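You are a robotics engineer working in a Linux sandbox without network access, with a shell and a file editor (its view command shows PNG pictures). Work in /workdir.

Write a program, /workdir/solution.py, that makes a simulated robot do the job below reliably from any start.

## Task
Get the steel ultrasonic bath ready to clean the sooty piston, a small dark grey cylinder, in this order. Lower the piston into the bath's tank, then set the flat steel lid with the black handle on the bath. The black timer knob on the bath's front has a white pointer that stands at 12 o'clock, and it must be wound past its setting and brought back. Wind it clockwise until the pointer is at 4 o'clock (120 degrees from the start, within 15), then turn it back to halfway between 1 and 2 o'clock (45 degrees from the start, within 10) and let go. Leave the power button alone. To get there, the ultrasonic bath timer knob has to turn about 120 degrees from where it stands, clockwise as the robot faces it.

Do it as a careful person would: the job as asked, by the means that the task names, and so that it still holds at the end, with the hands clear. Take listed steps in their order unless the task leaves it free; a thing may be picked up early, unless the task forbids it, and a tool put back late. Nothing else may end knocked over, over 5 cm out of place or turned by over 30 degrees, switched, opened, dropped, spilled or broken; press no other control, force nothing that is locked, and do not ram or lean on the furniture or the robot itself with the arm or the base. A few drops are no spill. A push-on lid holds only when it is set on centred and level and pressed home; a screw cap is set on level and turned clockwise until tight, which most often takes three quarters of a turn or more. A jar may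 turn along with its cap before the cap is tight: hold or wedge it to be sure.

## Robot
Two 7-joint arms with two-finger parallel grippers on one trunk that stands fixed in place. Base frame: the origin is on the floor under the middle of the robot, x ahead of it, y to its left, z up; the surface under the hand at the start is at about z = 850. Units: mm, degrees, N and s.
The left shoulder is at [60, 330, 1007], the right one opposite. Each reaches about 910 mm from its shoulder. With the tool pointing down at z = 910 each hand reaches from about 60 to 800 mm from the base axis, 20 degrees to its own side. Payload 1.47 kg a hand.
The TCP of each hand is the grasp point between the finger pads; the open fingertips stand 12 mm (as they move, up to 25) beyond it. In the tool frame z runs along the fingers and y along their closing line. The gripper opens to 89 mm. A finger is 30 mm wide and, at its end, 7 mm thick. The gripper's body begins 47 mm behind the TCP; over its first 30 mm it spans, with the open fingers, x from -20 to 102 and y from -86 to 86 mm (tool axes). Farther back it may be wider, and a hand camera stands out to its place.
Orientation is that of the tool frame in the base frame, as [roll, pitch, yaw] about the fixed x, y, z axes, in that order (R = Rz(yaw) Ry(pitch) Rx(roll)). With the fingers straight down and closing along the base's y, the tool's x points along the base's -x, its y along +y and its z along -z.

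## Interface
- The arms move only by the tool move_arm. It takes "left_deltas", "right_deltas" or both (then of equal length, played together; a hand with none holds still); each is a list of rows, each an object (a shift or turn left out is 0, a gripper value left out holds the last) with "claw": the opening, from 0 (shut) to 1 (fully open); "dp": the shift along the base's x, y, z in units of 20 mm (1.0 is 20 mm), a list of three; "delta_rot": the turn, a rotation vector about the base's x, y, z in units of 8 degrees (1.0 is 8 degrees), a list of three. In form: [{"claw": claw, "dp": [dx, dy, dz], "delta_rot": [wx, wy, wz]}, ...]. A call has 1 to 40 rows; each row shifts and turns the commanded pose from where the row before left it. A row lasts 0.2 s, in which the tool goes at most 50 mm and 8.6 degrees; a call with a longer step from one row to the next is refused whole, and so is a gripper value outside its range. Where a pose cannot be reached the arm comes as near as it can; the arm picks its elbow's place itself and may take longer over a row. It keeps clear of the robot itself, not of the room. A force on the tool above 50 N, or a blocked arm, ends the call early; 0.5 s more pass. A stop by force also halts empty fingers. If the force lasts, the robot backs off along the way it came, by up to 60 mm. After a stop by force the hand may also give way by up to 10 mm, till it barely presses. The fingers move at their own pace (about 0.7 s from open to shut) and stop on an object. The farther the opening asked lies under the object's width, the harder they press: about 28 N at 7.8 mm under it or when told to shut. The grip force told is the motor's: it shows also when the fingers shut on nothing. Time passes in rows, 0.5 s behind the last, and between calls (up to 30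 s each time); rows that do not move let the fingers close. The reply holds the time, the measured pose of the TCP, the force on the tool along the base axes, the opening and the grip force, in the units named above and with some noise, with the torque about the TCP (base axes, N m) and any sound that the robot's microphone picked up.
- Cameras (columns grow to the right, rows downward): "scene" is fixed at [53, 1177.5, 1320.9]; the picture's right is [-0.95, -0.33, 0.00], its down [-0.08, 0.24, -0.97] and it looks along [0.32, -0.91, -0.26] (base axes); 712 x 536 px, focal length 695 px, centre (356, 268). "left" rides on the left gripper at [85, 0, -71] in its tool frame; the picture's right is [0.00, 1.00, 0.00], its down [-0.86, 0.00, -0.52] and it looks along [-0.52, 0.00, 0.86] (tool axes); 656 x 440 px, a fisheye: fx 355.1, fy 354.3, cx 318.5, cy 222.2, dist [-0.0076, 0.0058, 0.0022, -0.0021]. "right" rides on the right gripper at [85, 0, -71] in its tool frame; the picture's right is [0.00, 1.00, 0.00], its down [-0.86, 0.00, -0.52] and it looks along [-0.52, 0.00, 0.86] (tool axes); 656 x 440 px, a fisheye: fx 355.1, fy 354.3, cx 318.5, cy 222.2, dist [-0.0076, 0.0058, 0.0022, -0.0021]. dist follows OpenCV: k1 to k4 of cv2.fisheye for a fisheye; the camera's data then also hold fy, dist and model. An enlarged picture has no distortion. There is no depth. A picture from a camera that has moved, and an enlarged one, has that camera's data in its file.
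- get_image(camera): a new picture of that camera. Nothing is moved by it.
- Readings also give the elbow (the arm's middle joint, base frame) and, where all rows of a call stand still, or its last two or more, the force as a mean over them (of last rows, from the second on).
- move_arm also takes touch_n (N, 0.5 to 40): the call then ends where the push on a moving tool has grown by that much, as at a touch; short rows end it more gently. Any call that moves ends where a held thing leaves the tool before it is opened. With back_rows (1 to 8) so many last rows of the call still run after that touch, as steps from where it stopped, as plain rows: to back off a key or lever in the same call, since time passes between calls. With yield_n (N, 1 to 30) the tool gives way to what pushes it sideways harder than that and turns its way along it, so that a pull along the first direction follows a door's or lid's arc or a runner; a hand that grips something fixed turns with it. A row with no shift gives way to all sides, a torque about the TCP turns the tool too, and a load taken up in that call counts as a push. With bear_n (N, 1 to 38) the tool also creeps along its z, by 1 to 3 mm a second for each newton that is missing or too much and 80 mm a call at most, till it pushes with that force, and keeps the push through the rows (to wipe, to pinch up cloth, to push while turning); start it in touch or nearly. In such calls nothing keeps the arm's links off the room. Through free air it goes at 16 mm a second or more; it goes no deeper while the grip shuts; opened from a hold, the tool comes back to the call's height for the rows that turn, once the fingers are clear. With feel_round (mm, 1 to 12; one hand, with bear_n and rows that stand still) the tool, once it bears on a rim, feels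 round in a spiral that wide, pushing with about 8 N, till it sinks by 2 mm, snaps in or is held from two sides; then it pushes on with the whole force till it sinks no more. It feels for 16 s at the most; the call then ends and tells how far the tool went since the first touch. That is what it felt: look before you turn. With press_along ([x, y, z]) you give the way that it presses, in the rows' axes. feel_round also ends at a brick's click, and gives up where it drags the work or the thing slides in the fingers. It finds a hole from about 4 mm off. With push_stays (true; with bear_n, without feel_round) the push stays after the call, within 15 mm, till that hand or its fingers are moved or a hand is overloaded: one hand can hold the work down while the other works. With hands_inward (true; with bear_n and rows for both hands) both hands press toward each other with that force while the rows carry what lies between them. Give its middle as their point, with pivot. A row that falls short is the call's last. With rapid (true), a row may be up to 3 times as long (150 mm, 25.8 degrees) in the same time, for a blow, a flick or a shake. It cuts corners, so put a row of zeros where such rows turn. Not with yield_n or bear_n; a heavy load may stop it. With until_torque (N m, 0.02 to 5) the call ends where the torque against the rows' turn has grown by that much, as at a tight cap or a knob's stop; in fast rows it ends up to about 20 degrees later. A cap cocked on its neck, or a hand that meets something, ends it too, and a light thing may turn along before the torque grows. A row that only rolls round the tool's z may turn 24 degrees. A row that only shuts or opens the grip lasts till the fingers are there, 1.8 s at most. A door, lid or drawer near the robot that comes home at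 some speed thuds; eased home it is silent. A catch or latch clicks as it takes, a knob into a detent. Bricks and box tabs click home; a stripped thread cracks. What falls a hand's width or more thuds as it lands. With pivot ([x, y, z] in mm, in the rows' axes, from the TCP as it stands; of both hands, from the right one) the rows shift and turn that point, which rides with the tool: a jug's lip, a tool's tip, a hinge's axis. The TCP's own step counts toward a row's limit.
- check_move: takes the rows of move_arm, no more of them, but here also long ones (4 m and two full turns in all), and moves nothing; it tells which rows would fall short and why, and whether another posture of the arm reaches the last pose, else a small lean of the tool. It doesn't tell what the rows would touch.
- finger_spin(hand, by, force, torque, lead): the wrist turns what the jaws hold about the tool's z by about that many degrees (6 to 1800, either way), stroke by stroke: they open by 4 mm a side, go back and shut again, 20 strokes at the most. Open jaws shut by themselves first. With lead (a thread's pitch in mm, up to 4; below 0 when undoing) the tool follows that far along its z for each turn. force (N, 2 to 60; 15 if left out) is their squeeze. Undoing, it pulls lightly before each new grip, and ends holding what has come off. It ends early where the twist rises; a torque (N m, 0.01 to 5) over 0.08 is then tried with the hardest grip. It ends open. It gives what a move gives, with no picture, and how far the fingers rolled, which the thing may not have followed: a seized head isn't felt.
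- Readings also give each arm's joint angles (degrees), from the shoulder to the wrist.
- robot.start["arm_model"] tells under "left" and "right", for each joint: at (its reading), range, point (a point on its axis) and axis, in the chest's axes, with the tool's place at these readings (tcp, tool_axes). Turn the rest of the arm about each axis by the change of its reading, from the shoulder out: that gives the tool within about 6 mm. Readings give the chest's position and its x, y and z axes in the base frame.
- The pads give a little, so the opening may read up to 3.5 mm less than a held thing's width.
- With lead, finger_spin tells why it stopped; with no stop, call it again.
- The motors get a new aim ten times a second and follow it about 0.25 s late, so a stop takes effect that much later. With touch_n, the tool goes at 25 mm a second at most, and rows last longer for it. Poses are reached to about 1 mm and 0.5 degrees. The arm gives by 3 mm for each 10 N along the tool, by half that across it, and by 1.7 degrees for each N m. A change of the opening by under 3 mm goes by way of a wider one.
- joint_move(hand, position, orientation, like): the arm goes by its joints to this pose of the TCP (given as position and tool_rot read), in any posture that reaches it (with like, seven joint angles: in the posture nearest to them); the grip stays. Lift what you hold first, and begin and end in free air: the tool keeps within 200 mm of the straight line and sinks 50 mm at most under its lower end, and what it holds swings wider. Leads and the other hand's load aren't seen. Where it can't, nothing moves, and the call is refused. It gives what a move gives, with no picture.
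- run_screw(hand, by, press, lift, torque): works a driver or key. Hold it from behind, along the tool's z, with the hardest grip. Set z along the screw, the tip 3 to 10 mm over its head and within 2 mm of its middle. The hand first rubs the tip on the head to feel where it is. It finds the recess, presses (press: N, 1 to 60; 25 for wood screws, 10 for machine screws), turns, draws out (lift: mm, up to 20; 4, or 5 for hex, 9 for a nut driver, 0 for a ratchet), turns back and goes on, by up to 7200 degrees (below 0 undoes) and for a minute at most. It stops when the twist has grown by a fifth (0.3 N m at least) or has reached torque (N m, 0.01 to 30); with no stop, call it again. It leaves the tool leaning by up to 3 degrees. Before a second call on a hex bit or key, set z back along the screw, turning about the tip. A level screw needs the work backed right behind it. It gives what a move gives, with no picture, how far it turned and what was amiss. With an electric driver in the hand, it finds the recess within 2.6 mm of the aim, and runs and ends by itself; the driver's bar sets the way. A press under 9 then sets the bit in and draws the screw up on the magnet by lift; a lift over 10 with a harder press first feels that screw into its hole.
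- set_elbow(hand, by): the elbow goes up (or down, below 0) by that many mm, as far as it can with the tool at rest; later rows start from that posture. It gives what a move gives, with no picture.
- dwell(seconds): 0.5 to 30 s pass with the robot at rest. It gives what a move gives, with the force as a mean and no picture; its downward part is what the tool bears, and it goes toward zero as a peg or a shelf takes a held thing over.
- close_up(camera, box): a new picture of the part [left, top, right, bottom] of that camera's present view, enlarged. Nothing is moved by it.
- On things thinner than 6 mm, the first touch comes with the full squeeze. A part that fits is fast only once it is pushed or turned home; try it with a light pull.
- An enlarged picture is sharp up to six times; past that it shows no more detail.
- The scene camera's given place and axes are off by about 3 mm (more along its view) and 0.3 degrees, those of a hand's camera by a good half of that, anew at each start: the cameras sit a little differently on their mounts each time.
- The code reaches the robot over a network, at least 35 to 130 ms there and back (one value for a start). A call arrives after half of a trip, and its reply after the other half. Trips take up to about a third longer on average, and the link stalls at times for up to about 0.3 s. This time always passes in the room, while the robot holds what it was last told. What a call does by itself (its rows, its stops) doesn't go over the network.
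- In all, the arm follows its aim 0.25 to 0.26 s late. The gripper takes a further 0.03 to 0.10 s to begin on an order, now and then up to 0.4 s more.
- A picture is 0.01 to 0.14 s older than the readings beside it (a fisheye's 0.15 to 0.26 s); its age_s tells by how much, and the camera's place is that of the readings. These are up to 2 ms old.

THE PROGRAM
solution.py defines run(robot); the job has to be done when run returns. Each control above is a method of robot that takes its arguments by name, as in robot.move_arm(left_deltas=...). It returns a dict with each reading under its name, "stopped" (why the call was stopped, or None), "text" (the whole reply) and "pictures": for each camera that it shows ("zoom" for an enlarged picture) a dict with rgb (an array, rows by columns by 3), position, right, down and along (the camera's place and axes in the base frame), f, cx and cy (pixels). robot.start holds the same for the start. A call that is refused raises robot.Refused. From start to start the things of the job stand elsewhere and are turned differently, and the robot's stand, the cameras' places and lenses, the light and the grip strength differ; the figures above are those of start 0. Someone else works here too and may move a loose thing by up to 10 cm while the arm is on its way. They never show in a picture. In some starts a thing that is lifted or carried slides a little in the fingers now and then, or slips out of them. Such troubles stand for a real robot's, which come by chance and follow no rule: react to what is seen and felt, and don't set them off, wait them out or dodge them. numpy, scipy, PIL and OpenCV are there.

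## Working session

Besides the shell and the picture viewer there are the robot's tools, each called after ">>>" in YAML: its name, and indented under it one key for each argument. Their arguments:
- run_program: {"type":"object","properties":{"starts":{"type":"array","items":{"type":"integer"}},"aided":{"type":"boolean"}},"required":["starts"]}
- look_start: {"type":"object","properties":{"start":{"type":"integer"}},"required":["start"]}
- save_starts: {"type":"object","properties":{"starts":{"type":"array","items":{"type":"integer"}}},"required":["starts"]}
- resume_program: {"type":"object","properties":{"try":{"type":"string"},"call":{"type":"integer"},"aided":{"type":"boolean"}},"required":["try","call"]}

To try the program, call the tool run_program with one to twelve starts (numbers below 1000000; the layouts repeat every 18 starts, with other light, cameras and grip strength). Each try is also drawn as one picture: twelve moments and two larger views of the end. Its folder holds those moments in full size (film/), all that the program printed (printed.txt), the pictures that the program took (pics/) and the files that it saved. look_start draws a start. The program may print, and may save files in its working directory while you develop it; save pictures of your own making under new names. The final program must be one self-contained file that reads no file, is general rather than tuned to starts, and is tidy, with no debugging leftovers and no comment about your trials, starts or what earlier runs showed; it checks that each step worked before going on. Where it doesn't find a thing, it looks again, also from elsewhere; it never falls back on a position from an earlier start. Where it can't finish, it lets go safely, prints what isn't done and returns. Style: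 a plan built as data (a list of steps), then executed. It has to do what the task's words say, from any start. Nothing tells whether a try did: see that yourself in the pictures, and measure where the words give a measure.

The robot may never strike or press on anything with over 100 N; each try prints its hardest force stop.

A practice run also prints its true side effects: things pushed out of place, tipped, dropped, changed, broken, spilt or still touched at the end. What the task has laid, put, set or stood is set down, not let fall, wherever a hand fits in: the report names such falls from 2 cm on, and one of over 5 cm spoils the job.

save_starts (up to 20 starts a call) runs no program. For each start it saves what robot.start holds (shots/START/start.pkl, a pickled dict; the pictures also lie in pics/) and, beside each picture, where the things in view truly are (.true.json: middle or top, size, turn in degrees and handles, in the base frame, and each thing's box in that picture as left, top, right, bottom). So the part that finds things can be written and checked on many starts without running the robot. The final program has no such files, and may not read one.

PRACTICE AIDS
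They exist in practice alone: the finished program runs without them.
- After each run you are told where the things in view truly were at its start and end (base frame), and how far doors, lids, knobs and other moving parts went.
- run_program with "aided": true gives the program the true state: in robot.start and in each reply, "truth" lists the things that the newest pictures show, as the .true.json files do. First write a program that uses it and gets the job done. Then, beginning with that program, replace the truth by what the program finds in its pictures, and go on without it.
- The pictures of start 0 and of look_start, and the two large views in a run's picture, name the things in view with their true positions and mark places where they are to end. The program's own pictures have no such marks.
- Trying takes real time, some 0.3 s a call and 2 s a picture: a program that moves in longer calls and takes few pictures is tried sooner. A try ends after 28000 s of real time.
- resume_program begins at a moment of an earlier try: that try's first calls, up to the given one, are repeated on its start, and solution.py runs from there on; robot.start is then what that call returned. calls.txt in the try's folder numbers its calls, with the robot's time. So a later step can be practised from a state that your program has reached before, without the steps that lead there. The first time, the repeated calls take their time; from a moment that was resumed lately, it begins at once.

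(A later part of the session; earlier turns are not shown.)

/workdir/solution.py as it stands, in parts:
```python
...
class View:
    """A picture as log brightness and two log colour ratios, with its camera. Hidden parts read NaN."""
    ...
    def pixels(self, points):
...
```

View /workdir/runs/016_start18019/film.png

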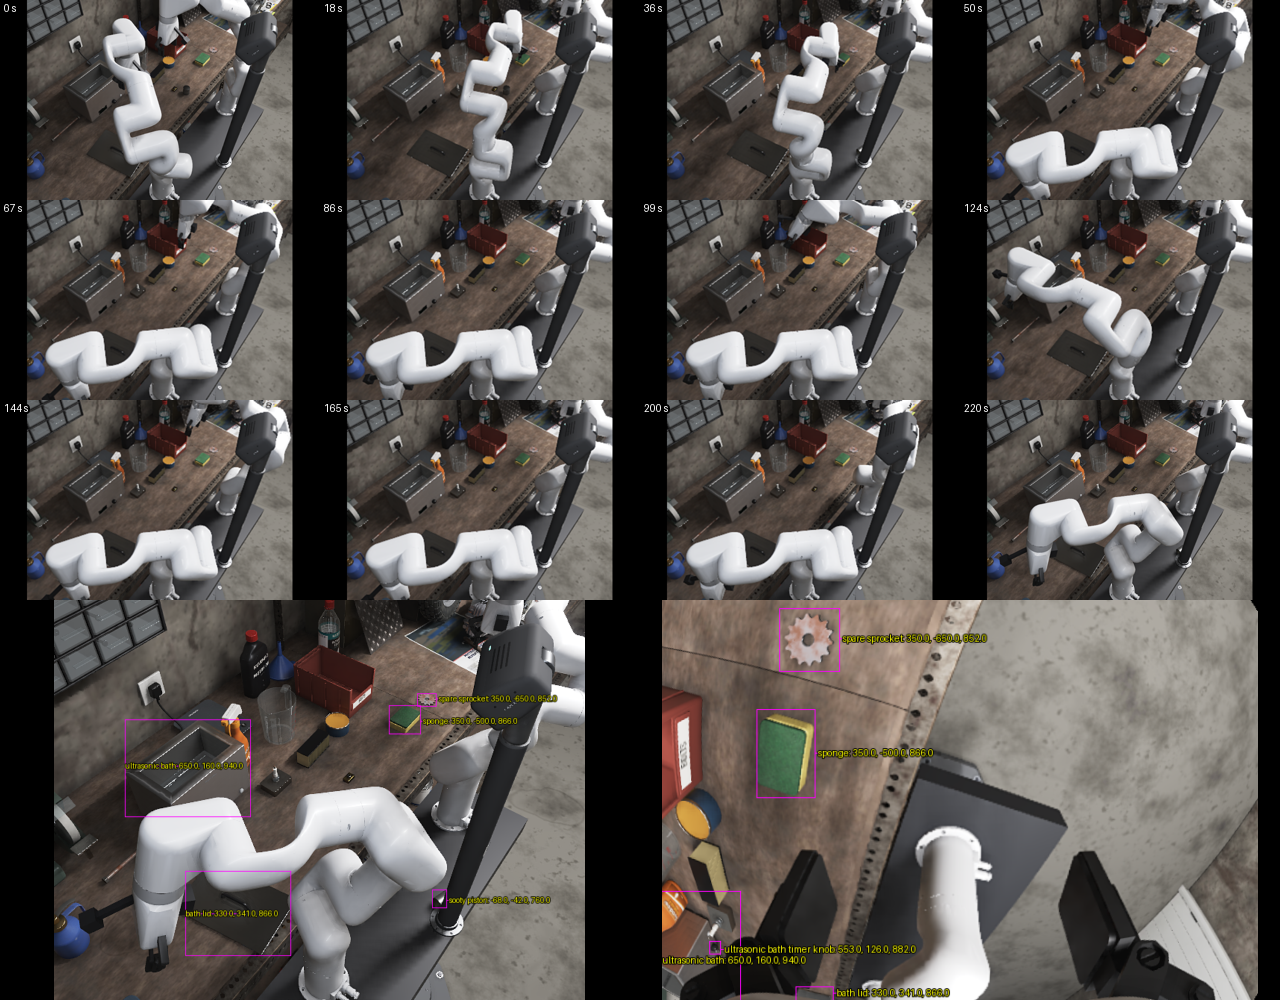

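>>> run_program:
  starts: [18027,18028,18029,18030,18031,18032,18033,18034,18035]

```text
start 18027: the program ran to its end; ended at 238 s after 122 calls; force stops 0; side effects: none; picture: runs/017_start18027/film.png
truly, at the start (base frame, mm): sooty piston middle [296.0, -49.0, 873.0], turned -128.0 degrees; bath lid middle [437.0, 308.0, 866.0], turned 138.0 degrees; ultrasonic bath middle [700.0, 210.0, 940.0], turned -90.0 degrees; ultrasonic bath timer knob middle [603.0, 176.0, 882.0], turned to 0.0 degrees (shut 0.0, open 270.0); brass jet block middle [400.0, -130.0, 858.0], turned -90.0 degrees
truly, at the end (base frame, mm): bath lid middle [698.0, 208.0, 1046.0], turned 89.0 degrees; ultrasonic bath middle [699.0, 210.0, 940.0], turned -90.0 degrees; ultrasonic bath timer knob middle [603.0, 176.0, 882.0], turned to 40.1 degrees (shut 0.0, open 270.0); degreaser bottle trigger middle [690.0, 59.0, 1030.0], turned to -0.0 degrees (shut 0.0, open 20.0); ultrasonic bath power button middle [609.0, 115.0, 876.0], slid to -0.0 (shut 0.0, open 2.0); new spark plug middle [560.0, 20.0, 894.0], turned -90.0 degrees; spark plug stand middle [560.0, 20.0, 861.0], turned -90.0 degrees; degreaser bottle middle [700.0, 30.0, 962.0], turned -70.0 degrees; spare sprocket middle [400.0, -600.0, 852.0], turned -90.0 degrees; spindle nut middle [698.0, 366.0, 859.0], turned 170.0 degrees; sponge middle [400.0, -450.0, 866.0]; brass jet block middle [400.0, -130.0, 858.0], turned -90.0 degrees; new air filter middle [550.0, -150.0, 877.0], turned -86.0 degrees
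truly, parts that move: ultrasonic bath timer knob turns from 0 (shut) to 270 (open) degrees: 0 at the start, 0 to 120.6 on the way, 40.1 at the end; degreaser bottle trigger turns from 0 (shut) to 20 (open) degrees: -0 at the start, -0 to -0 on the way, -0 at the end; ultrasonic bath power button slides from 0 (shut) to 2 (open) mm: -0 at the start, -0 to -0 on the way, -0 at the end; bottom third small-parts cabinet drawer slides from 0 (shut) to 125 (open) mm: 0 at the start, 0 to 0 on the way, 0 at the end; bottom second small-parts cabinet drawer slides from 0 (shut) to 125 (open) mm: 0 at the start, 0 to 0 on the way, 0 at the end; bottom right small-parts cabinet drawer slides from 0 (shut) to 125 (open) mm: 0 at the start, 0 to 0 on the way, 0 at the end; kitchen scale tare button slides from 0 (shut) to 2 (open) mm: -0 at the start, -0 to -0 on the way, -0 at the end; third third small-parts cabinet drawer slides from 0 (shut) to 125 (open) mm: 0 at the start, 0 to 0 on the way, 0 at the end
Could not pick up the piston: the piston is not where it was seen.
Done: the piston is in the tank, the lid is on and the timer is set.

start 18028: the program ran to its end; ended at 178 s after 86 calls; force stops 0; side effects: none; picture: runs/017_start18028/film.png
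truly, at the start (base frame, mm): sooty piston middle [561.0, 161.0, 873.0], turned -23.0 degrees; bath lid middle [183.0, 607.0, 866.0], turned -20.0 degrees; ultrasonic bath middle [488.0, 714.0, 940.0], turned -45.0 degrees; ultrasonic bath timer knob middle [443.0, 622.0, 882.0], turned to 0.0 degrees (shut 0.0, open 270.0)
truly, at the end (base frame, mm): bath lid middle [486.0, 717.0, 1046.0], turned -45.0 degrees; ultrasonic bath middle [487.0, 714.0, 940.0], turned -45.0 degrees; ultrasonic bath timer knob middle [443.0, 622.0, 882.0], turned to 41.0 degrees (shut 0.0, open 270.0); degreaser bottle trigger middle [587.0, 600.0, 1030.0], turned to -0.0 degrees (shut 0.0, open 20.0); ultrasonic bath power button middle [490.0, 583.0, 876.0], slid to -0.0 (shut 0.0, open 2.0); new spark plug middle [523.0, 481.0, 894.0], turned -45.0 degrees; spark plug stand middle [523.0, 481.0, 861.0], turned -45.0 degrees; degreaser bottle middle [615.0, 587.0, 962.0], turned -25.0 degrees; spindle nut middle [376.0, 823.0, 859.0], turned -145.0 degrees; new air filter middle [636.0, 354.0, 877.0], turned -41.0 degrees
truly, parts that move: ultrasonic bath timer knob turns from 0 (shut) to 270 (open) degrees: 0 at the start, 0 to 119.8 on the way, 41 at the end; degreaser bottle trigger turns from 0 (shut) to 20 (open) degrees: -0 at the start, -0 to -0 on the way, -0 at the end; ultrasonic bath power button slides from 0 (shut) to 2 (open) mm: -0 at the start, -0 to -0 on the way, -0 at the end; bottom third small-parts cabinet drawer slides from 0 (shut) to 125 (open) mm: 0 at the start, 0 to 0 on the way, 0 at the end; bottom second small-parts cabinet drawer slides from 0 (shut) to 125 (open) mm: 0 at the start, 0 to 0 on the way, 0 at the end; bottom right small-parts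 cabinet drawer slides from 0 (shut) to 125 (open) mm: 0 at the start, 0 to 0 on the way, 0 at the end; kitchen scale tare button slides from 0 (shut) to 2 (open) mm: -0 at the start, -0 to -0 on the way, -0 at the end; vice jaw slides from 0 (shut) to 80 (open) mm: 0 at the start, 0 to 0 on the way, 0 at the end
Done: the piston is in the tank, the lid is on and the timer is set.

start 18029: the program ran to its end; ended at 192 s after 95 calls; force stops 0; side effects: none; picture: runs/017_start18029/film.png
truly, at the start (base frame, mm): sooty piston middle [260.0, -69.0, 873.0], turned -81.0 degrees; bath lid middle [375.0, 405.0, 866.0], turned 108.0 degrees; ultrasonic bath middle [650.0, 160.0, 940.0], turned -90.0 degrees; ultrasonic bath timer knob middle [553.0, 126.0, 882.0], turned to 0.0 degrees (shut 0.0, open 270.0); degreaser bottle trigger middle [640.0, 9.0, 1030.0], turned to -0.0 degrees (shut 0.0, open 20.0); brass jet block middle [350.0, -180.0, 858.0], turned -90.0 degrees; new spark plug middle [510.0, -30.0, 894.0], turned -90.0 degrees
truly, at the end (base frame, mm): bath lid middle [648.0, 157.0, 1046.0], turned 90.0 degrees; ultrasonic bath middle [649.0, 160.0, 940.0], turned -90.0 degrees; ultrasonic bath timer knob middle [553.0, 126.0, 882.0], turned to 43.1 degrees (shut 0.0, open 270.0); degreaser bottle trigger middle [640.0, 9.0, 1030.0], turned to -0.0 degrees (shut 0.0, open 20.0); ultrasonic bath power button middle [559.0, 65.0, 876.0], slid to -0.0 (shut 0.0, open 2.0); new spark plug middle [510.0, -30.0, 894.0], turned -90.0 degrees; spark plug stand middle [510.0, -30.0, 861.0], turned -90.0 degrees; degreaser bottle middle [650.0, -20.0, 962.0], turned -70.0 degrees; spare sprocket middle [350.0, -650.0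, 852.0], turned -90.0 degrees; sponge middle [350.0, -500.0, 866.0]; brass jet block middle [350.0, -180.0, 858.0], turned -90.0 degrees; new air filter middle [500.0, -200.0, 877.0], turned -86.0 degrees
truly, parts that move: ultrasonic bath timer knob turns from 0 (shut) to 270 (open) degrees: 0 at the start, 0 to 118.9 on the way, 43.1 at the end; degreaser bottle trigger turns from 0 (shut) to 20 (open) degrees: -0 at the start, -0 to -0 on the way, -0 at the end; ultrasonic bath power button slides from 0 (shut) to 2 (open) mm: -0 at the start, -0 to -0 on the way, -0 at the end; bottom third small-parts cabinet drawer slides from 0 (shut) to 125 (open) mm: 0 at the start, 0 to 0 on the way, 0 at the end; bottom second small-parts cabinet drawer slides from 0 (shut) to 125 (open) mm: 0 at the start, 0 to 0 on the way, 0 at the end; bottom right small-parts cabinet drawer slides from 0 (shut) to 125 (open) mm: 0 at the start, 0 to 0 on the way, 0 at the end; kitchen scale tare button slides from 0 (shut) to 2 (open) mm: -0 at the start, -0 to -0 on the way, -0 at the end; vice jaw slides from 0 (shut) to 80 (open) mm: 0 at the start, 0 to 0 on the way, 0 at the end
Done: the piston is in the tank, the lid is on and the timer is set.

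start 18030: the program ran to its end; ended at 196 s after 103 calls; force stops 0; side effects: none; picture: runs/017_start18030/film.png
truly, at the start (base frame, mm): sooty piston middle [445.0, -272.0, 873.0], turned 136.0 degrees; bath lid middle [436.0, 71.0, 866.0], turned -56.0 degrees; ultrasonic bath middle [700.0, -90.0, 940.0], turned -90.0 degrees; ultrasonic bath timer knob middle [603.0, -124.0, 882.0], turned to 0.0 degrees (shut 0.0, open 270.0)
truly, at the end (base frame, mm): bath lid middle [699.0, -94.0, 1046.0], turned -89.0 degrees; ultrasonic bath middle [699.0, -90.0, 940.0], turned -90.0 degrees; ultrasonic bath timer knob middle [603.0, -124.0, 882.0], turned to 40.8 degrees (shut 0.0, open 270.0); degreaser bottle trigger middle [690.0, -241.0, 1030.0], turned to -0.0 degrees (shut 0.0, open 20.0); ultrasonic bath power button middle [609.0, -185.0, 876.0], slid to -0.0 (shut 0.0, open 2.0); new spark plug middle [560.0, -280.0, 894.0], turned -90.0 degrees; spark plug stand middle [560.0, -280.0, 861.0], turned -90.0 degrees; degreaser bottle middle [700.0, -270.0, 962.0], turned -70.0 degrees; sponge middle [400.0, -750.0, 866.0]; brass jet block middle [400.0, -430.0, 858.0], turned -90.0 degrees; new air filter middle [550.0, -450.0, 877.0], turned -86.0 degrees
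truly, parts that move: ultrasonic bath timer knob turns from 0 (shut) to 270 (open) degrees: 0 at the start, 0 to 119.5 on the way, 40.8 at the end; vice jaw slides from 0 (shut) to 80 (open) mm: 0 at the start, 0 to 0 on the way, 0 at the end; vice screw bar turns from 0 (shut) to 200 (open) degrees: 0 at the start, 0 to 0 on the way, 0 at the end; degreaser bottle trigger turns from 0 (shut) to 20 (open) degrees: -0 at the start, -0 to -0 on the way, -0 at the end; ultrasonic bath power button slides from 0 (shut) to 2 (open) mm: -0 at the start, -0 to -0 on the way, -0 at the end; kitchen scale tare button slides from 0 (shut) to 2 (open) mm: -0 at the start, -0 to -0 on the way, -0 at the end; bottom third small-parts cabinet drawer slides from 0 (shut) to 125 (open) mm: 0 at the start, 0 to 0 on the way, 0 at the end; bottom second small-parts cabinet drawer slides from 0 (shut) to 125 (open) mm: 0 at the start, 0 to 0 on the way, 0 at the end
Could not pick up the piston: the piston is not where it was seen.
Done: the piston is in the tank, the lid is on and the timer is set.

start 18031: the program ran to its end; ended at 196 s after 95 calls; force stops 0; side effects: none; picture: runs/017_start18031/film.png
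truly, at the start (base frame, mm): sooty piston middle [247.0, -105.0, 873.0], turned -79.0 degrees; bath lid middle [410.0, 317.0, 866.0], turned -90.0 degrees; ultrasonic bath middle [650.0, 160.0, 940.0], turned -90.0 degrees; ultrasonic bath timer knob middle [553.0, 126.0, 882.0], turned to 0.0 degrees (shut 0.0, open 270.0); degreaser bottle trigger middle [640.0, 9.0, 1030.0], turned to -0.0 degrees (shut 0.0, open 20.0); new spark plug middle [510.0, -30.0, 894.0], turned -90.0 degrees; brass jet block middle [350.0, -180.0, 858.0], turned -90.0 degrees; new air filter middle [500.0, -200.0, 877.0], turned -86.0 degrees; spark plug stand middle [510.0, -30.0, 861.0], turned -90.0 degrees; degreaser bottle middle [650.0, -20.0, 962.0], turned -70.0 degrees; measuring jug middle [650.0, -220.0, 922.0], turned -70.0 degrees
truly, at the end (base frame, mm): bath lid middle [650.0, 160.0, 1046.0], turned -91.0 degrees; ultrasonic bath middle [649.0, 160.0, 940.0], turned -90.0 degrees; ultrasonic bath timer knob middle [553.0, 126.0, 882.0], turned to 45.6 degrees (shut 0.0, open 270.0); degreaser bottle trigger middle [640.0, 9.0, 1030.0], turned to -0.0 degrees (shut 0.0, open 20.0); ultrasonic bath power button middle [559.0, 65.0, 876.0], slid to -0.0 (shut 0.0, open 2.0); new spark plug middle [510.0, -30.0, 894.0], turned -90.0 degrees; spark plug stand middle [510.0, -30.0, 861.0], turned -90.0 degrees; degreaser bottle middle [650.0, -20.0, 962.0], turned -70.0 degrees; spare sprocket middle [350.0, -650.0, 852.0], turned -90.0 degrees; sponge middle [350.0, -500.0, 866.0]; spindle nut middle [648.0, 316.0, 859.0], turned 170.0 degrees; new air filter middle [500.0, -200.0, 877.0], turned -86.0 degrees
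truly, parts that move: ultrasonic bath timer knob turns from 0 (shut) to 270 (open) degrees: 0 at the start, 0 to 121.2 on the way, 45.6 at the end; degreaser bottle trigger turns from 0 (shut) to 20 (open) degrees: -0 at the start, -0 to -0 on the way, -0 at the end; ultrasonic bath power button slides from 0 (shut) to 2 (open) mm: -0 at the start, -0 to -0 on the way, -0 at the end; bottom third small-parts cabinet drawer slides from 0 (shut) to 125 (open) mm: 0 at the start, 0 to 0 on the way, 0 at the end; bottom second small-parts cabinet drawer slides from 0 (shut) to 125 (open) mm: 0 at the start, 0 to 0 on the way, 0 at the end; bottom right small-parts cabinet drawer slides from 0 (shut) to 125 (open) mm: 0 at the start, 0 to 0 on the way, 0 at the end; kitchen scale tare button slides from 0 (shut) to 2 (open) mm: -0 at the start, -0 to -0 on the way, -0 at the end; vice jaw slides from 0 (shut) to 80 (open) mm: 0 at the start, 0 to 0 on the way, 0 at the end
Done: the piston is in the tank, the lid is on and the timer is set.

start 18032: the program ran to its end; ended at 195 s after 103 calls; force stops 0; side effects: none; picture: runs/017_start18032/film.png
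truly, at the start (base frame, mm): sooty piston middle [474.0, -181.0, 873.0], turned -155.0 degrees; bath lid middle [473.0, 191.0, 866.0], turned 174.0 degrees; ultrasonic bath middle [649.0, -90.0, 940.0], turned -90.0 degrees; ultrasonic bath timer knob middle [553.0, -124.0, 882.0], turned to 0.0 degrees (shut 0.0, open 270.0); degreaser bottle trigger middle [639.0, -241.0, 1030.0], turned to -0.0 degrees (shut 0.0, open 20.0); new spark plug middle [510.0, -280.0, 894.0], turned -90.0 degrees
truly, at the end (base frame, mm): bath lid middle [650.0, -87.0, 1046.0], turned 90.0 degrees; ultrasonic bath middle [649.0, -91.0, 940.0], turned -90.0 degrees; ultrasonic bath timer knob middle [553.0, -124.0, 882.0], turned to 43.9 degrees (shut 0.0, open 270.0); degreaser bottle trigger middle [639.0, -241.0, 1030.0], turned to -0.0 degrees (shut 0.0, open 20.0); ultrasonic bath power button middle [559.0, -185.0, 876.0], slid to -0.0 (shut 0.0, open 2.0); new spark plug middle [510.0, -280.0, 894.0], turned -90.0 degrees; spark plug stand middle [510.0, -280.0, 861.0], turned -90.0 degrees; degreaser bottle middle [650.0, -270.0, 962.0], turned -70.0 degrees; sponge middle [350.0, -750.0, 866.0]; brass jet block middle [350.0, -430.0, 858.0], turned -90.0 degrees; new air filter middle [500.0, -450.0, 877.0], turned -86.0 degrees; spare sprocket middle [350.0, -900.0, 852.0], turned -90.0 degrees; open grease tin middle [510.0, -590.0, 868.0], turned -90.0 degrees
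truly, parts that move: ultrasonic bath timer knob turns from 0 (shut) to 270 (open) degrees: 0 at the start, 0 to 116.6 on the way, 43.9 at the end; degreaser bottle trigger turns from 0 (shut) to 20 (open) degrees: -0 at the start, -0 to -0 on the way, -0 at the end; vice jaw slides from 0 (shut) to 80 (open) mm: 0 at the start, 0 to 0 on the way, 0 at the end; vice screw bar turns from 0 (shut) to 200 (open) degrees: 0 at the start, 0 to 0 on the way, 0 at the end; ultrasonic bath power button slides from 0 (shut) to 2 (open) mm: -0 at the start, -0 to -0 on the way, -0 at the end; kitchen scale tare button slides from 0 (shut) to 2 (open) mm: -0 at the start, -0 to -0 on the way, -0 at the end; bottom third small-parts cabinet drawer slides from 0 (shut) to 125 (open) mm: 0 at the start, 0 to 0 on the way, 0 at the end; bottom second small-parts cabinet drawer slides from 0 (shut) to 125 (open) mm: 0 at the start, 0 to 0 on the way, 0 at the end
Could not pick up the piston: the piston is not where it was seen.
Done: the piston is in the tank, the lid is on and the timer is set.

start 18033: the program ran to its end; ended at 226 s after 115 calls; force stops 0; side effects: none; picture: runs/017_start18033/film.png
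truly, at the start (base frame, mm): sooty piston middle [420.0, -231.0, 873.0], turned -21.0 degrees; bath lid middle [288.0, 234.0, 866.0], turned 79.0 degrees; ultrasonic bath middle [650.0, 60.0, 940.0], turned -90.0 degrees; ultrasonic bath timer knob middle [553.0, 26.0, 882.0], turned to 0.0 degrees (shut 0.0, open 270.0); degreaser bottle trigger middle [639.0, -91.0, 1030.0], turned to -0.0 degrees (shut 0.0, open 20.0); new spark plug middle [510.0, -130.0, 894.0], turned -90.0 degrees; spark plug stand middle [510.0, -130.0, 861.0], turned -90.0 degrees; brass jet block middle [350.0, -280.0, 858.0], turned -90.0 degrees; degreaser bottle middle [650.0, -120.0, 962.0], turned -70.0 degrees; new air filter middle [500.0, -300.0, 877.0], turned -86.0 degrees
truly, at the end (base frame, mm): bath lid middle [649.0, 53.0, 1046.0], turned -89.0 degrees; ultrasonic bath middle [649.0, 59.0, 940.0], turned -90.0 degrees; ultrasonic bath timer knob middle [553.0, 26.0, 882.0], turned to 43.2 degrees (shut 0.0, open 270.0); degreaser bottle trigger middle [639.0, -91.0, 1030.0], turned to -0.0 degrees (shut 0.0, open 20.0); ultrasonic bath power button middle [559.0, -35.0, 876.0], slid to -0.0 (shut 0.0, open 2.0); new spark plug middle [510.0, -130.0, 894.0], turned -90.0 degrees; spark plug stand middle [510.0, -130.0, 861.0], turned -90.0 degrees; sponge middle [350.0, -600.0, 866.0]; degreaser bottle middle [650.0, -120.0, 962.0], turned -70.0 degrees; spare sprocket middle [350.0, -750.0, 852.0], turned -90.0 degrees; spindle nut middle [648.0, 216.0, 859.0], turned 170.0 degrees; brass jet block middle [350.0, -280.0, 858.0], turned -90.0 degrees; new air filter middle [500.0, -300.0, 877.0], turned -86.0 degrees
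truly, parts that move: ultrasonic bath timer knob turns from 0 (shut) to 270 (open) degrees: 0 at the start, 0 to 121.2 on the way, 43.2 at the end; degreaser bottle trigger turns from 0 (shut) to 20 (open) degrees: -0 at the start, -0 to -0 on the way, -0 at the end; vice jaw slides from 0 (shut) to 80 (open) mm: 0 at the start, 0 to 0 on the way, 0 at the end; vice screw bar turns from 0 (shut) to 200 (open) degrees: 0 at the start, 0 to 0 on the way, 0 at the end; ultrasonic bath power button slides from 0 (shut) to 2 (open) mm: -0 at the start, -0 to -0 on the way, -0 at the end; kitchen scale tare button slides from 0 (shut) to 2 (open) mm: -0 at the start, -0 to -0 on the way, -0 at the end; bottom third small-parts cabinet drawer slides from 0 (shut) to 125 (open) mm: 0 at the start, 0 to 0 on the way, 0 at the end; bottom second small-parts cabinet drawer slides from 0 (shut) to 125 (open) mm: 0 at the start, 0 to 0 on the way, 0 at the end
Could not pick up the lid: it is no longer held as it was taken.
Done: the piston is in the tank, the lid is on and the timer is set.

start 18034: the program ran to its end; ended at 169 s after 86 calls; force stops 0; side effects: none; picture: runs/017_start18034/film.png
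truly, at the start (base frame, mm): sooty piston middle [416.0, -58.0, 873.0], turned -92.0 degrees; bath lid middle [433.0, 278.0, 866.0], turned -88.0 degrees; ultrasonic bath middle [700.0, 210.0, 940.0], turned -90.0 degrees; ultrasonic bath timer knob middle [603.0, 176.0, 882.0], turned to 0.0 degrees (shut 0.0, open 270.0); degreaser bottle trigger middle [690.0, 59.0, 1030.0], turned to -0.0 degrees (shut 0.0, open 20.0); new spark plug middle [560.0, 20.0, 894.0], turned -90.0 degrees; new air filter middle [550.0, -150.0, 877.0], turned -86.0 degrees; degreaser bottle middle [700.0, 30.0, 962.0], turned -70.0 degrees; spark plug stand middle [560.0, 20.0, 861.0], turned -90.0 degrees; brass jet block middle [400.0, -130.0, 858.0], turned -90.0 degrees; measuring jug middle [700.0, -170.0, 922.0], turned -70.0 degrees; ultrasonic bath power button middle [609.0, 115.0, 876.0], slid to -0.0 (shut 0.0, open 2.0); open grease tin middle [560.0, -290.0, 868.0], turned -90.0 degrees
truly, at the end (base frame, mm): bath lid middle [700.0, 207.0, 1046.0], turned -90.0 degrees; ultrasonic bath middle [699.0, 209.0, 940.0], turned -90.0 degrees; ultrasonic bath timer knob middle [603.0, 176.0, 882.0], turned to 42.3 degrees (shut 0.0, open 270.0); degreaser bottle trigger middle [690.0, 59.0, 1030.0], turned to -0.0 degrees (shut 0.0, open 20.0); ultrasonic bath power button middle [609.0, 115.0, 876.0], slid to -0.0 (shut 0.0, open 2.0); new spark plug middle [560.0, 20.0, 894.0], turned -90.0 degrees; spark plug stand middle [560.0, 20.0, 861.0], turned -90.0 degrees; degreaser bottle middle [700.0, 30.0, 962.0], turned -70.0 degrees; spare sprocket middle [400.0, -600.0, 852.0], turned -90.0 degrees; spindle nut middle [698.0, 366.0, 859.0], turned 170.0 degrees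; sponge middle [400.0, -450.0, 866.0]; brass jet block middle [400.0, -130.0, 858.0], turned -90.0 degrees; new air filter middle [550.0, -150.0, 877.0], turned -86.0 degrees
truly, parts that move: ultrasonic bath timer knob turns from 0 (shut) to 270 (open) degrees: 0 at the start, 0 to 120 on the way, 42.3 at the end; degreaser bottle trigger turns from 0 (shut) to 20 (open) degrees: -0 at the start, -0 to -0 on the way, -0 at the end; ultrasonic bath power button slides from 0 (shut) to 2 (open) mm: -0 at the start, -0 to -0 on the way, -0 at the end; kitchen scale tare button slides from 0 (shut) to 2 (open) mm: -0 at the start, -0 to -0 on the way, -0 at the end; bottom third small-parts cabinet drawer slides from 0 (shut) to 125 (open) mm: 0 at the start, 0 to 0 on the way, 0 at the end; bottom second small-parts cabinet drawer slides from 0 (shut) to 125 (open) mm: 0 at the start, 0 to 0 on the way, 0 at the end; bottom right small-parts cabinet drawer slides from 0 (shut) to 125 (open) mm: 0 at the start, 0 to 0 on the way, 0 at the end
Done: the piston is in the tank, the lid is on and the timer is set.

start 18035: the program ran to its end; ended at 175 s after 88 calls; force stops 0; side effects: none; picture: runs/017_start18035/film.png
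truly, at the start (base frame, mm): sooty piston middle [417.0, -189.0, 873.0], turned -8.0 degrees; bath lid middle [479.0, 204.0, 866.0], turned -121.0 degrees; ultrasonic bath middle [749.0, -40.0, 940.0], turned -90.0 degrees; ultrasonic bath timer knob middle [653.0, -74.0, 882.0], turned to 0.0 degrees (shut 0.0, open 270.0)
truly, at the end (base frame, mm): bath lid middle [748.0, -36.0, 1046.0], turned -89.0 degrees; ultrasonic bath middle [749.0, -41.0, 940.0], turned -90.0 degrees; ultrasonic bath timer knob middle [653.0, -74.0, 882.0], turned to 41.8 degrees (shut 0.0, open 270.0); degreaser bottle trigger middle [739.0, -191.0, 1030.0], turned to -0.0 degrees (shut 0.0, open 20.0); ultrasonic bath power button middle [659.0, -135.0, 876.0], slid to -0.0 (shut 0.0, open 2.0); new spark plug middle [610.0, -230.0, 894.0], turned -90.0 degrees; spark plug stand middle [610.0, -230.0, 861.0], turned -90.0 degrees; degreaser bottle middle [750.0, -220.0, 962.0], turned -70.0 degrees; sponge middle [450.0, -700.0, 866.0]; brass jet block middle [450.0, -380.0, 858.0], turned -90.0 degrees; new air filter middle [600.0, -400.0, 877.0], turned -86.0 degrees
truly, parts that move: ultrasonic bath timer knob turns from 0 (shut) to 270 (open) degrees: 0 at the start, 0 to 118.8 on the way, 41.8 at the end; vice jaw slides from 0 (shut) to 80 (open) mm: 0 at the start, 0 to 0 on the way, 0 at the end; vice screw bar turns from 0 (shut) to 200 (open) degrees: 0 at the start, 0 to 0 on the way, 0 at the end; degreaser bottle trigger turns from 0 (shut) to 20 (open) degrees: -0 at the start, -0 to -0 on the way, -0 at the end; ultrasonic bath power button slides from 0 (shut) to 2 (open) mm: -0 at the start, -0 to -0 on the way, -0 at the end; bottom third small-parts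 cabinet drawer slides from 0 (shut) to 125 (open) mm: 0 at the start, 0 to 0 on the way, 0 at the end; bottom second small-parts cabinet drawer slides from 0 (shut) to 125 (open) mm: 0 at the start, 0 to 0 on the way, 0 at the end; bottom right small-parts cabinet drawer slides from 0 (shut) to 125 (open) mm: 0 at the start, 0 to 0 on the way, 0 at the end
Done: the piston is in the tank, the lid is on and the timer is set.
```

```bash
cd /workdir/runs/017_start18028; ls; ls pics | head -40; sed -n 1,60p calls.txt | cut -c1-160
```

```text
calls.txt
film
film.png
pics
printed.txt
solution.py
000_left.json
000_left.png
000_right.json
000_right.png
000_scene.json
000_scene.png
008_left.json
008_left.png
013_left.json
013_left.png
020_left.json
020_left.png
028_left.json
028_left.png
034_left.json
034_left.png
039_left.json
039_left.png
046_left.json
046_left.png
057_left.json
057_left.png
062_left.json
062_left.png
064_left.json
064_left.png
088_left.json
088_left.png
089_left.json
089_left.png
106_left.json
106_left.png
1 10.2 s joint_move
2 13.4 s move_arm
3 17.1 s joint_move
4 17.2 s check_move
5 19.1 s move_arm
6 19.2 s get_image
7 20.3 s move_arm
8 21.7 s move_arm
9 23.9 s move_arm
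10 24.1 s get_image
11 25.9 s move_arm
12 27.0 s dwell
13 29.4 s move_arm
14 34.9 s move_arm
15 35.0 s get_image
16 41.9 s move_arm
17 44.3 s move_arm
18 45.3 s move_arm
19 48.6 s move_arm
20 49.8 s move_arm
21 49.9 s get_image
22 51.8 s move_arm
23 58.8 s joint_move
24 58.9 s check_move
25 60.7 s move_arm
26 60.8 s get_image
27 64.6 s move_arm
28 66.0 s move_arm
29 68.6 s move_arm
30 68.8 s get_image
31 70.0 s move_arm
32 71.3 s dwell
33 72.9 s move_arm
34 76.8 s move_arm
35 76.9 s get_image
36 80.0 s move_arm
37 81.8 s move_arm
38 83.9 s move_arm
39 86.2 s move_arm
40 87.2 s move_arm
41 88.8 s move_arm
42 91.1 s move_arm
43 92.5 s move_arm
44 92.6 s get_image
45 100.9 s joint_move
46 101.0 s check_move
47 103.5 s move_arm
48 103.7 s get_image
49 104.9 s move_arm
50 105.1 s get_image
51 108.2 s move_arm
52 111.7 s move_arm
53 112.7 s move_arm
54 113.8 s dwell
55 117.3 s move_arm
56 118.7 s move_arm
57 122.1 s move_arm
58 123.2 s move_arm
59 124.3 s dwell
60 127.7 s move_arm
```

View /workdir/runs/017_start18033/film.png

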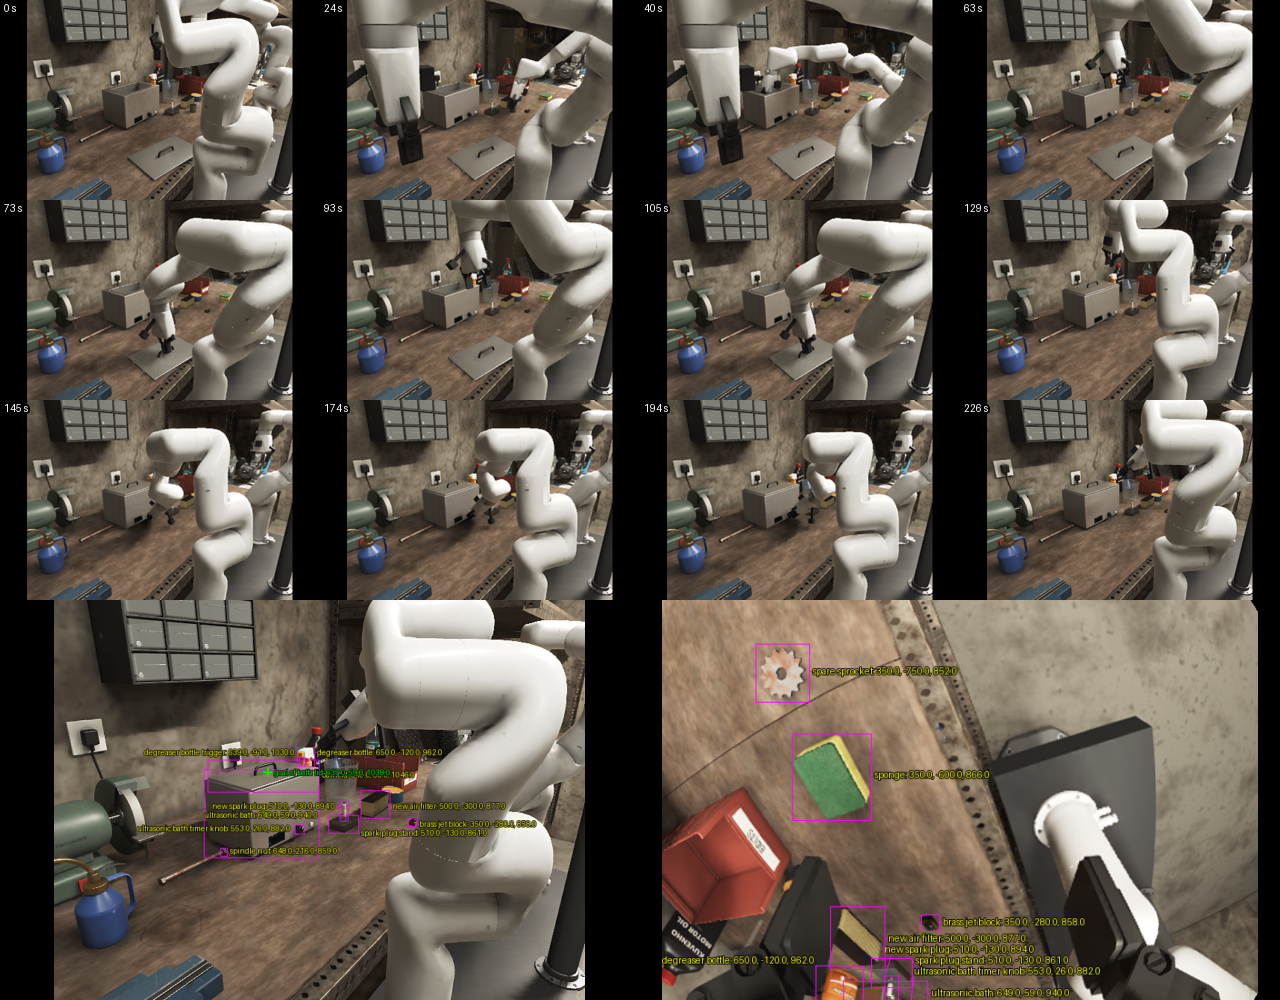

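```bash
cd /workdir; cat > dev/t_tank.py <<'EOF'
import glob, json, sys, numpy as np, cv2
from PIL import Image
runs = sorted(sum([glob.glob(f'/workdir/runs/{p}_start*') for p in sys.argv[1:]], []))
tiles=[]
for r in runs:
    items=[]
    for j in sorted(glob.glob(r+'/pics/*.json')):
        if j.endswith('.true.json') or '/000_' in j: continue
        d=json.load(open(j)); items.append((j,d))
    # the two views taken from the same place just over the rim (before and after lowering)
    pick=None
    for (a,da),(b,db) in zip(items,items[1:]):
        pa,pb=np.array(da['position']),np.array(db['position'])
        if np.linalg.norm(pa-pb)<14 and 1090<pb[2]<1200 and db['along'][2]<-0.8: pick=b
    if pick is None:
        im=np.zeros((220,328,3),np.uint8)
    else:
        im=np.array(Image.open(pick[:-5]+'.png').convert('RGB'))
        im=cv2.resize(im[0:330,80:572],(328,220),interpolation=cv2.INTER_AREA)
        im=(255*(im/255.)**0.7).astype(np.uint8)
    cv2.putText(im,r.split('start')[-1],(4,16),0,0.55,(255,255,0),2)
    tiles.append(im)
while len(tiles)%4: tiles.append(np.zeros_like(tiles[0]))
Image.fromarray(np.vstack([np.hstack(tiles[i:i+4]) for i in range(0,len(tiles),4)])).save('/tmp/tank.png')
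EOF
python dev/t_tank.py 016 017; cat runs/017_start18028/pics/028_left.json | head -30
```

```text
{"position": [518.5, 746.5, 1194.2], "right": [0.7037, -0.7105, 0.0018], "down": [-0.6943, -0.6872, 0.214], "along": [-0.1508, -0.1519, -0.9768], "f": 355.1, "cx": 318.5, "cy": 222.2, "fy": 354.3, "dist": [-0.0076, 0.0058, 0.0022, -0.0021], "model": "fisheye", "age_s": 0.221}
```

View /tmp/tank.png

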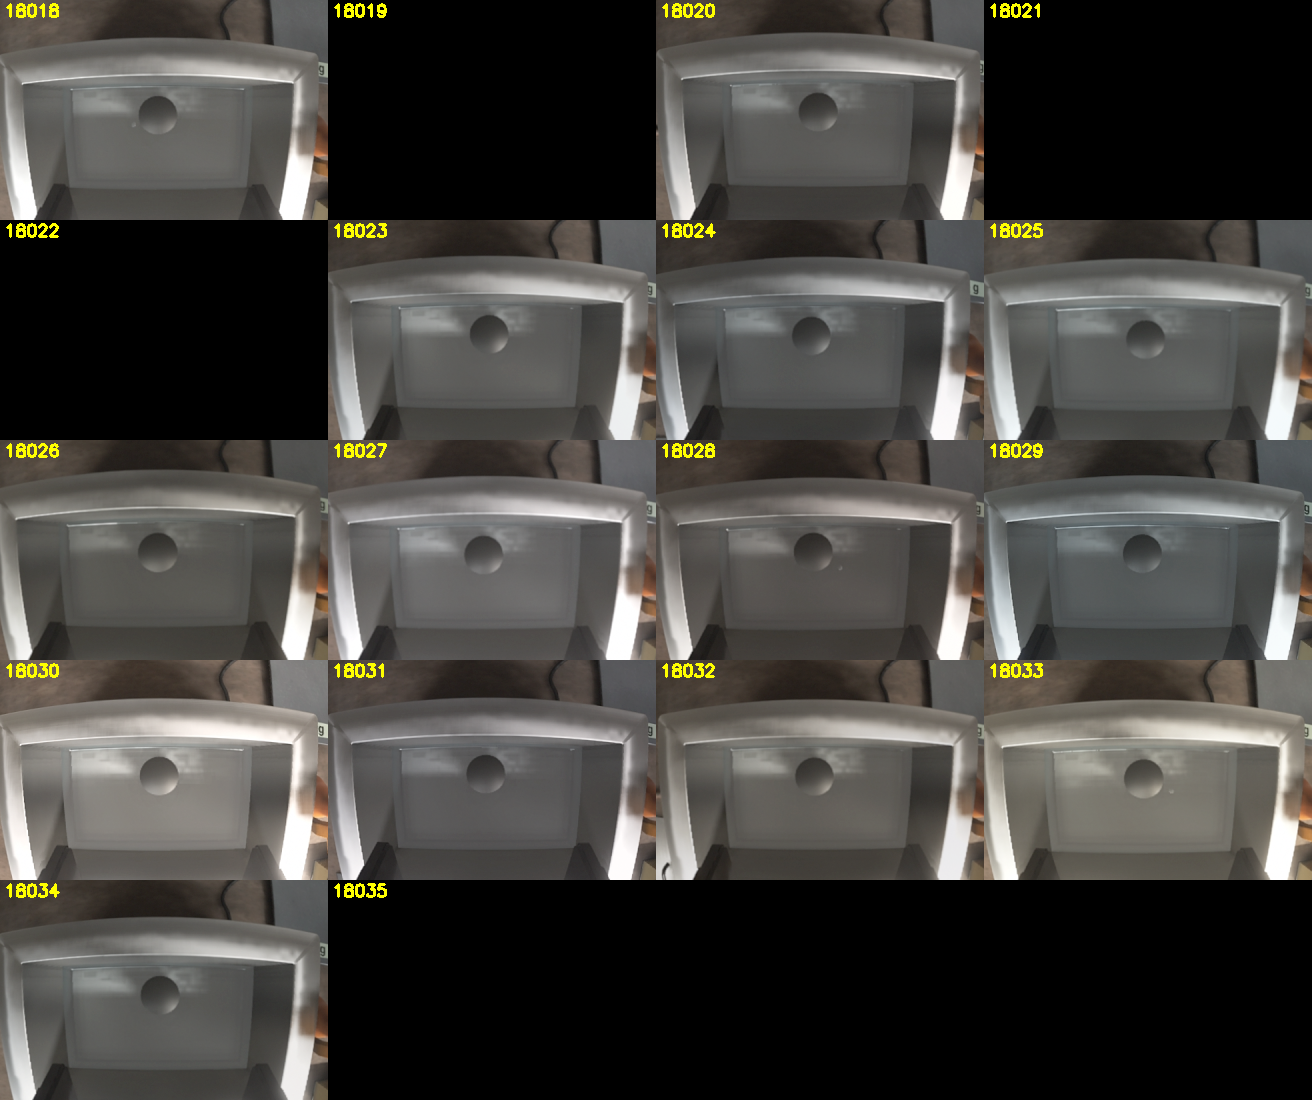

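```bash
cd /workdir; sed -i 's/1090<pb\[2\]<1200/1090<pb[2]<1230/' dev/t_tank.py; sed -i 's/^runs = .*/runs = sorted(sum([glob.glob(f"\/workdir\/runs\/{p}") for p in sys.argv[1:]], []))/' dev/t_tank.py; python dev/t_tank.py '016_start1802[12]' 017_start18035
```

```text
(no output)
```

View /tmp/tank.png

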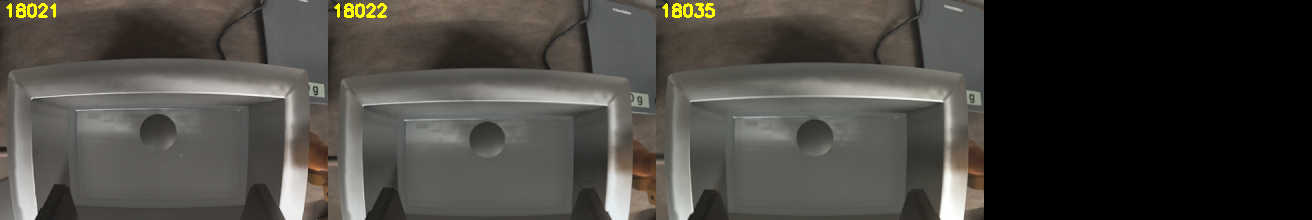

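```bash
cd /workdir; cat > dev/t_moved.py <<'EOF'
import glob, json, sys, numpy as np, cv2
from PIL import Image
sys.path.insert(0,'/workdir')
import solution as S
truth={'016_start18018':None,'016_start18025':None,'017_start18027':(296,-49),'017_start18030':(445,-272),'017_start18032':(474,-181)}
rows=[]
for r,t in truth.items():
    items=[j for j in sorted(glob.glob(f'/workdir/runs/{r}/pics/*.json')) if '/000_' not in j and not j.endswith('true.json')][:5]
    tiles=[]
    for j in items:
        d=json.load(open(j)); im=np.array(Image.open(j[:-5]+'.png').convert('RGB'))
        pic={k:(np.array(v) if isinstance(v,list) else v) for k,v in d.items()}; pic['rgb']=im
        v=S.View(pic)
        im=im.copy()
        if t:
            p=v.pixels(np.array([[t[0],t[1],873.]]))[0]
            cv2.drawMarker(im,(int(p[0]),int(p[1])),(0,255,0),cv2.MARKER_CROSS,20,2)
        im=cv2.resize(im,(295,198),interpolation=cv2.INTER_AREA)
        cv2.putText(im,r[-5:]+' '+j.split('/')[-1][:3],(4,16),0,0.5,(255,255,0),2)
        tiles.append(im)
    rows.append(np.hstack(tiles))
Image.fromarray(np.vstack(rows)).save('/tmp/moved.png')
EOF
python dev/t_moved.py
```

```text
(no output)
```

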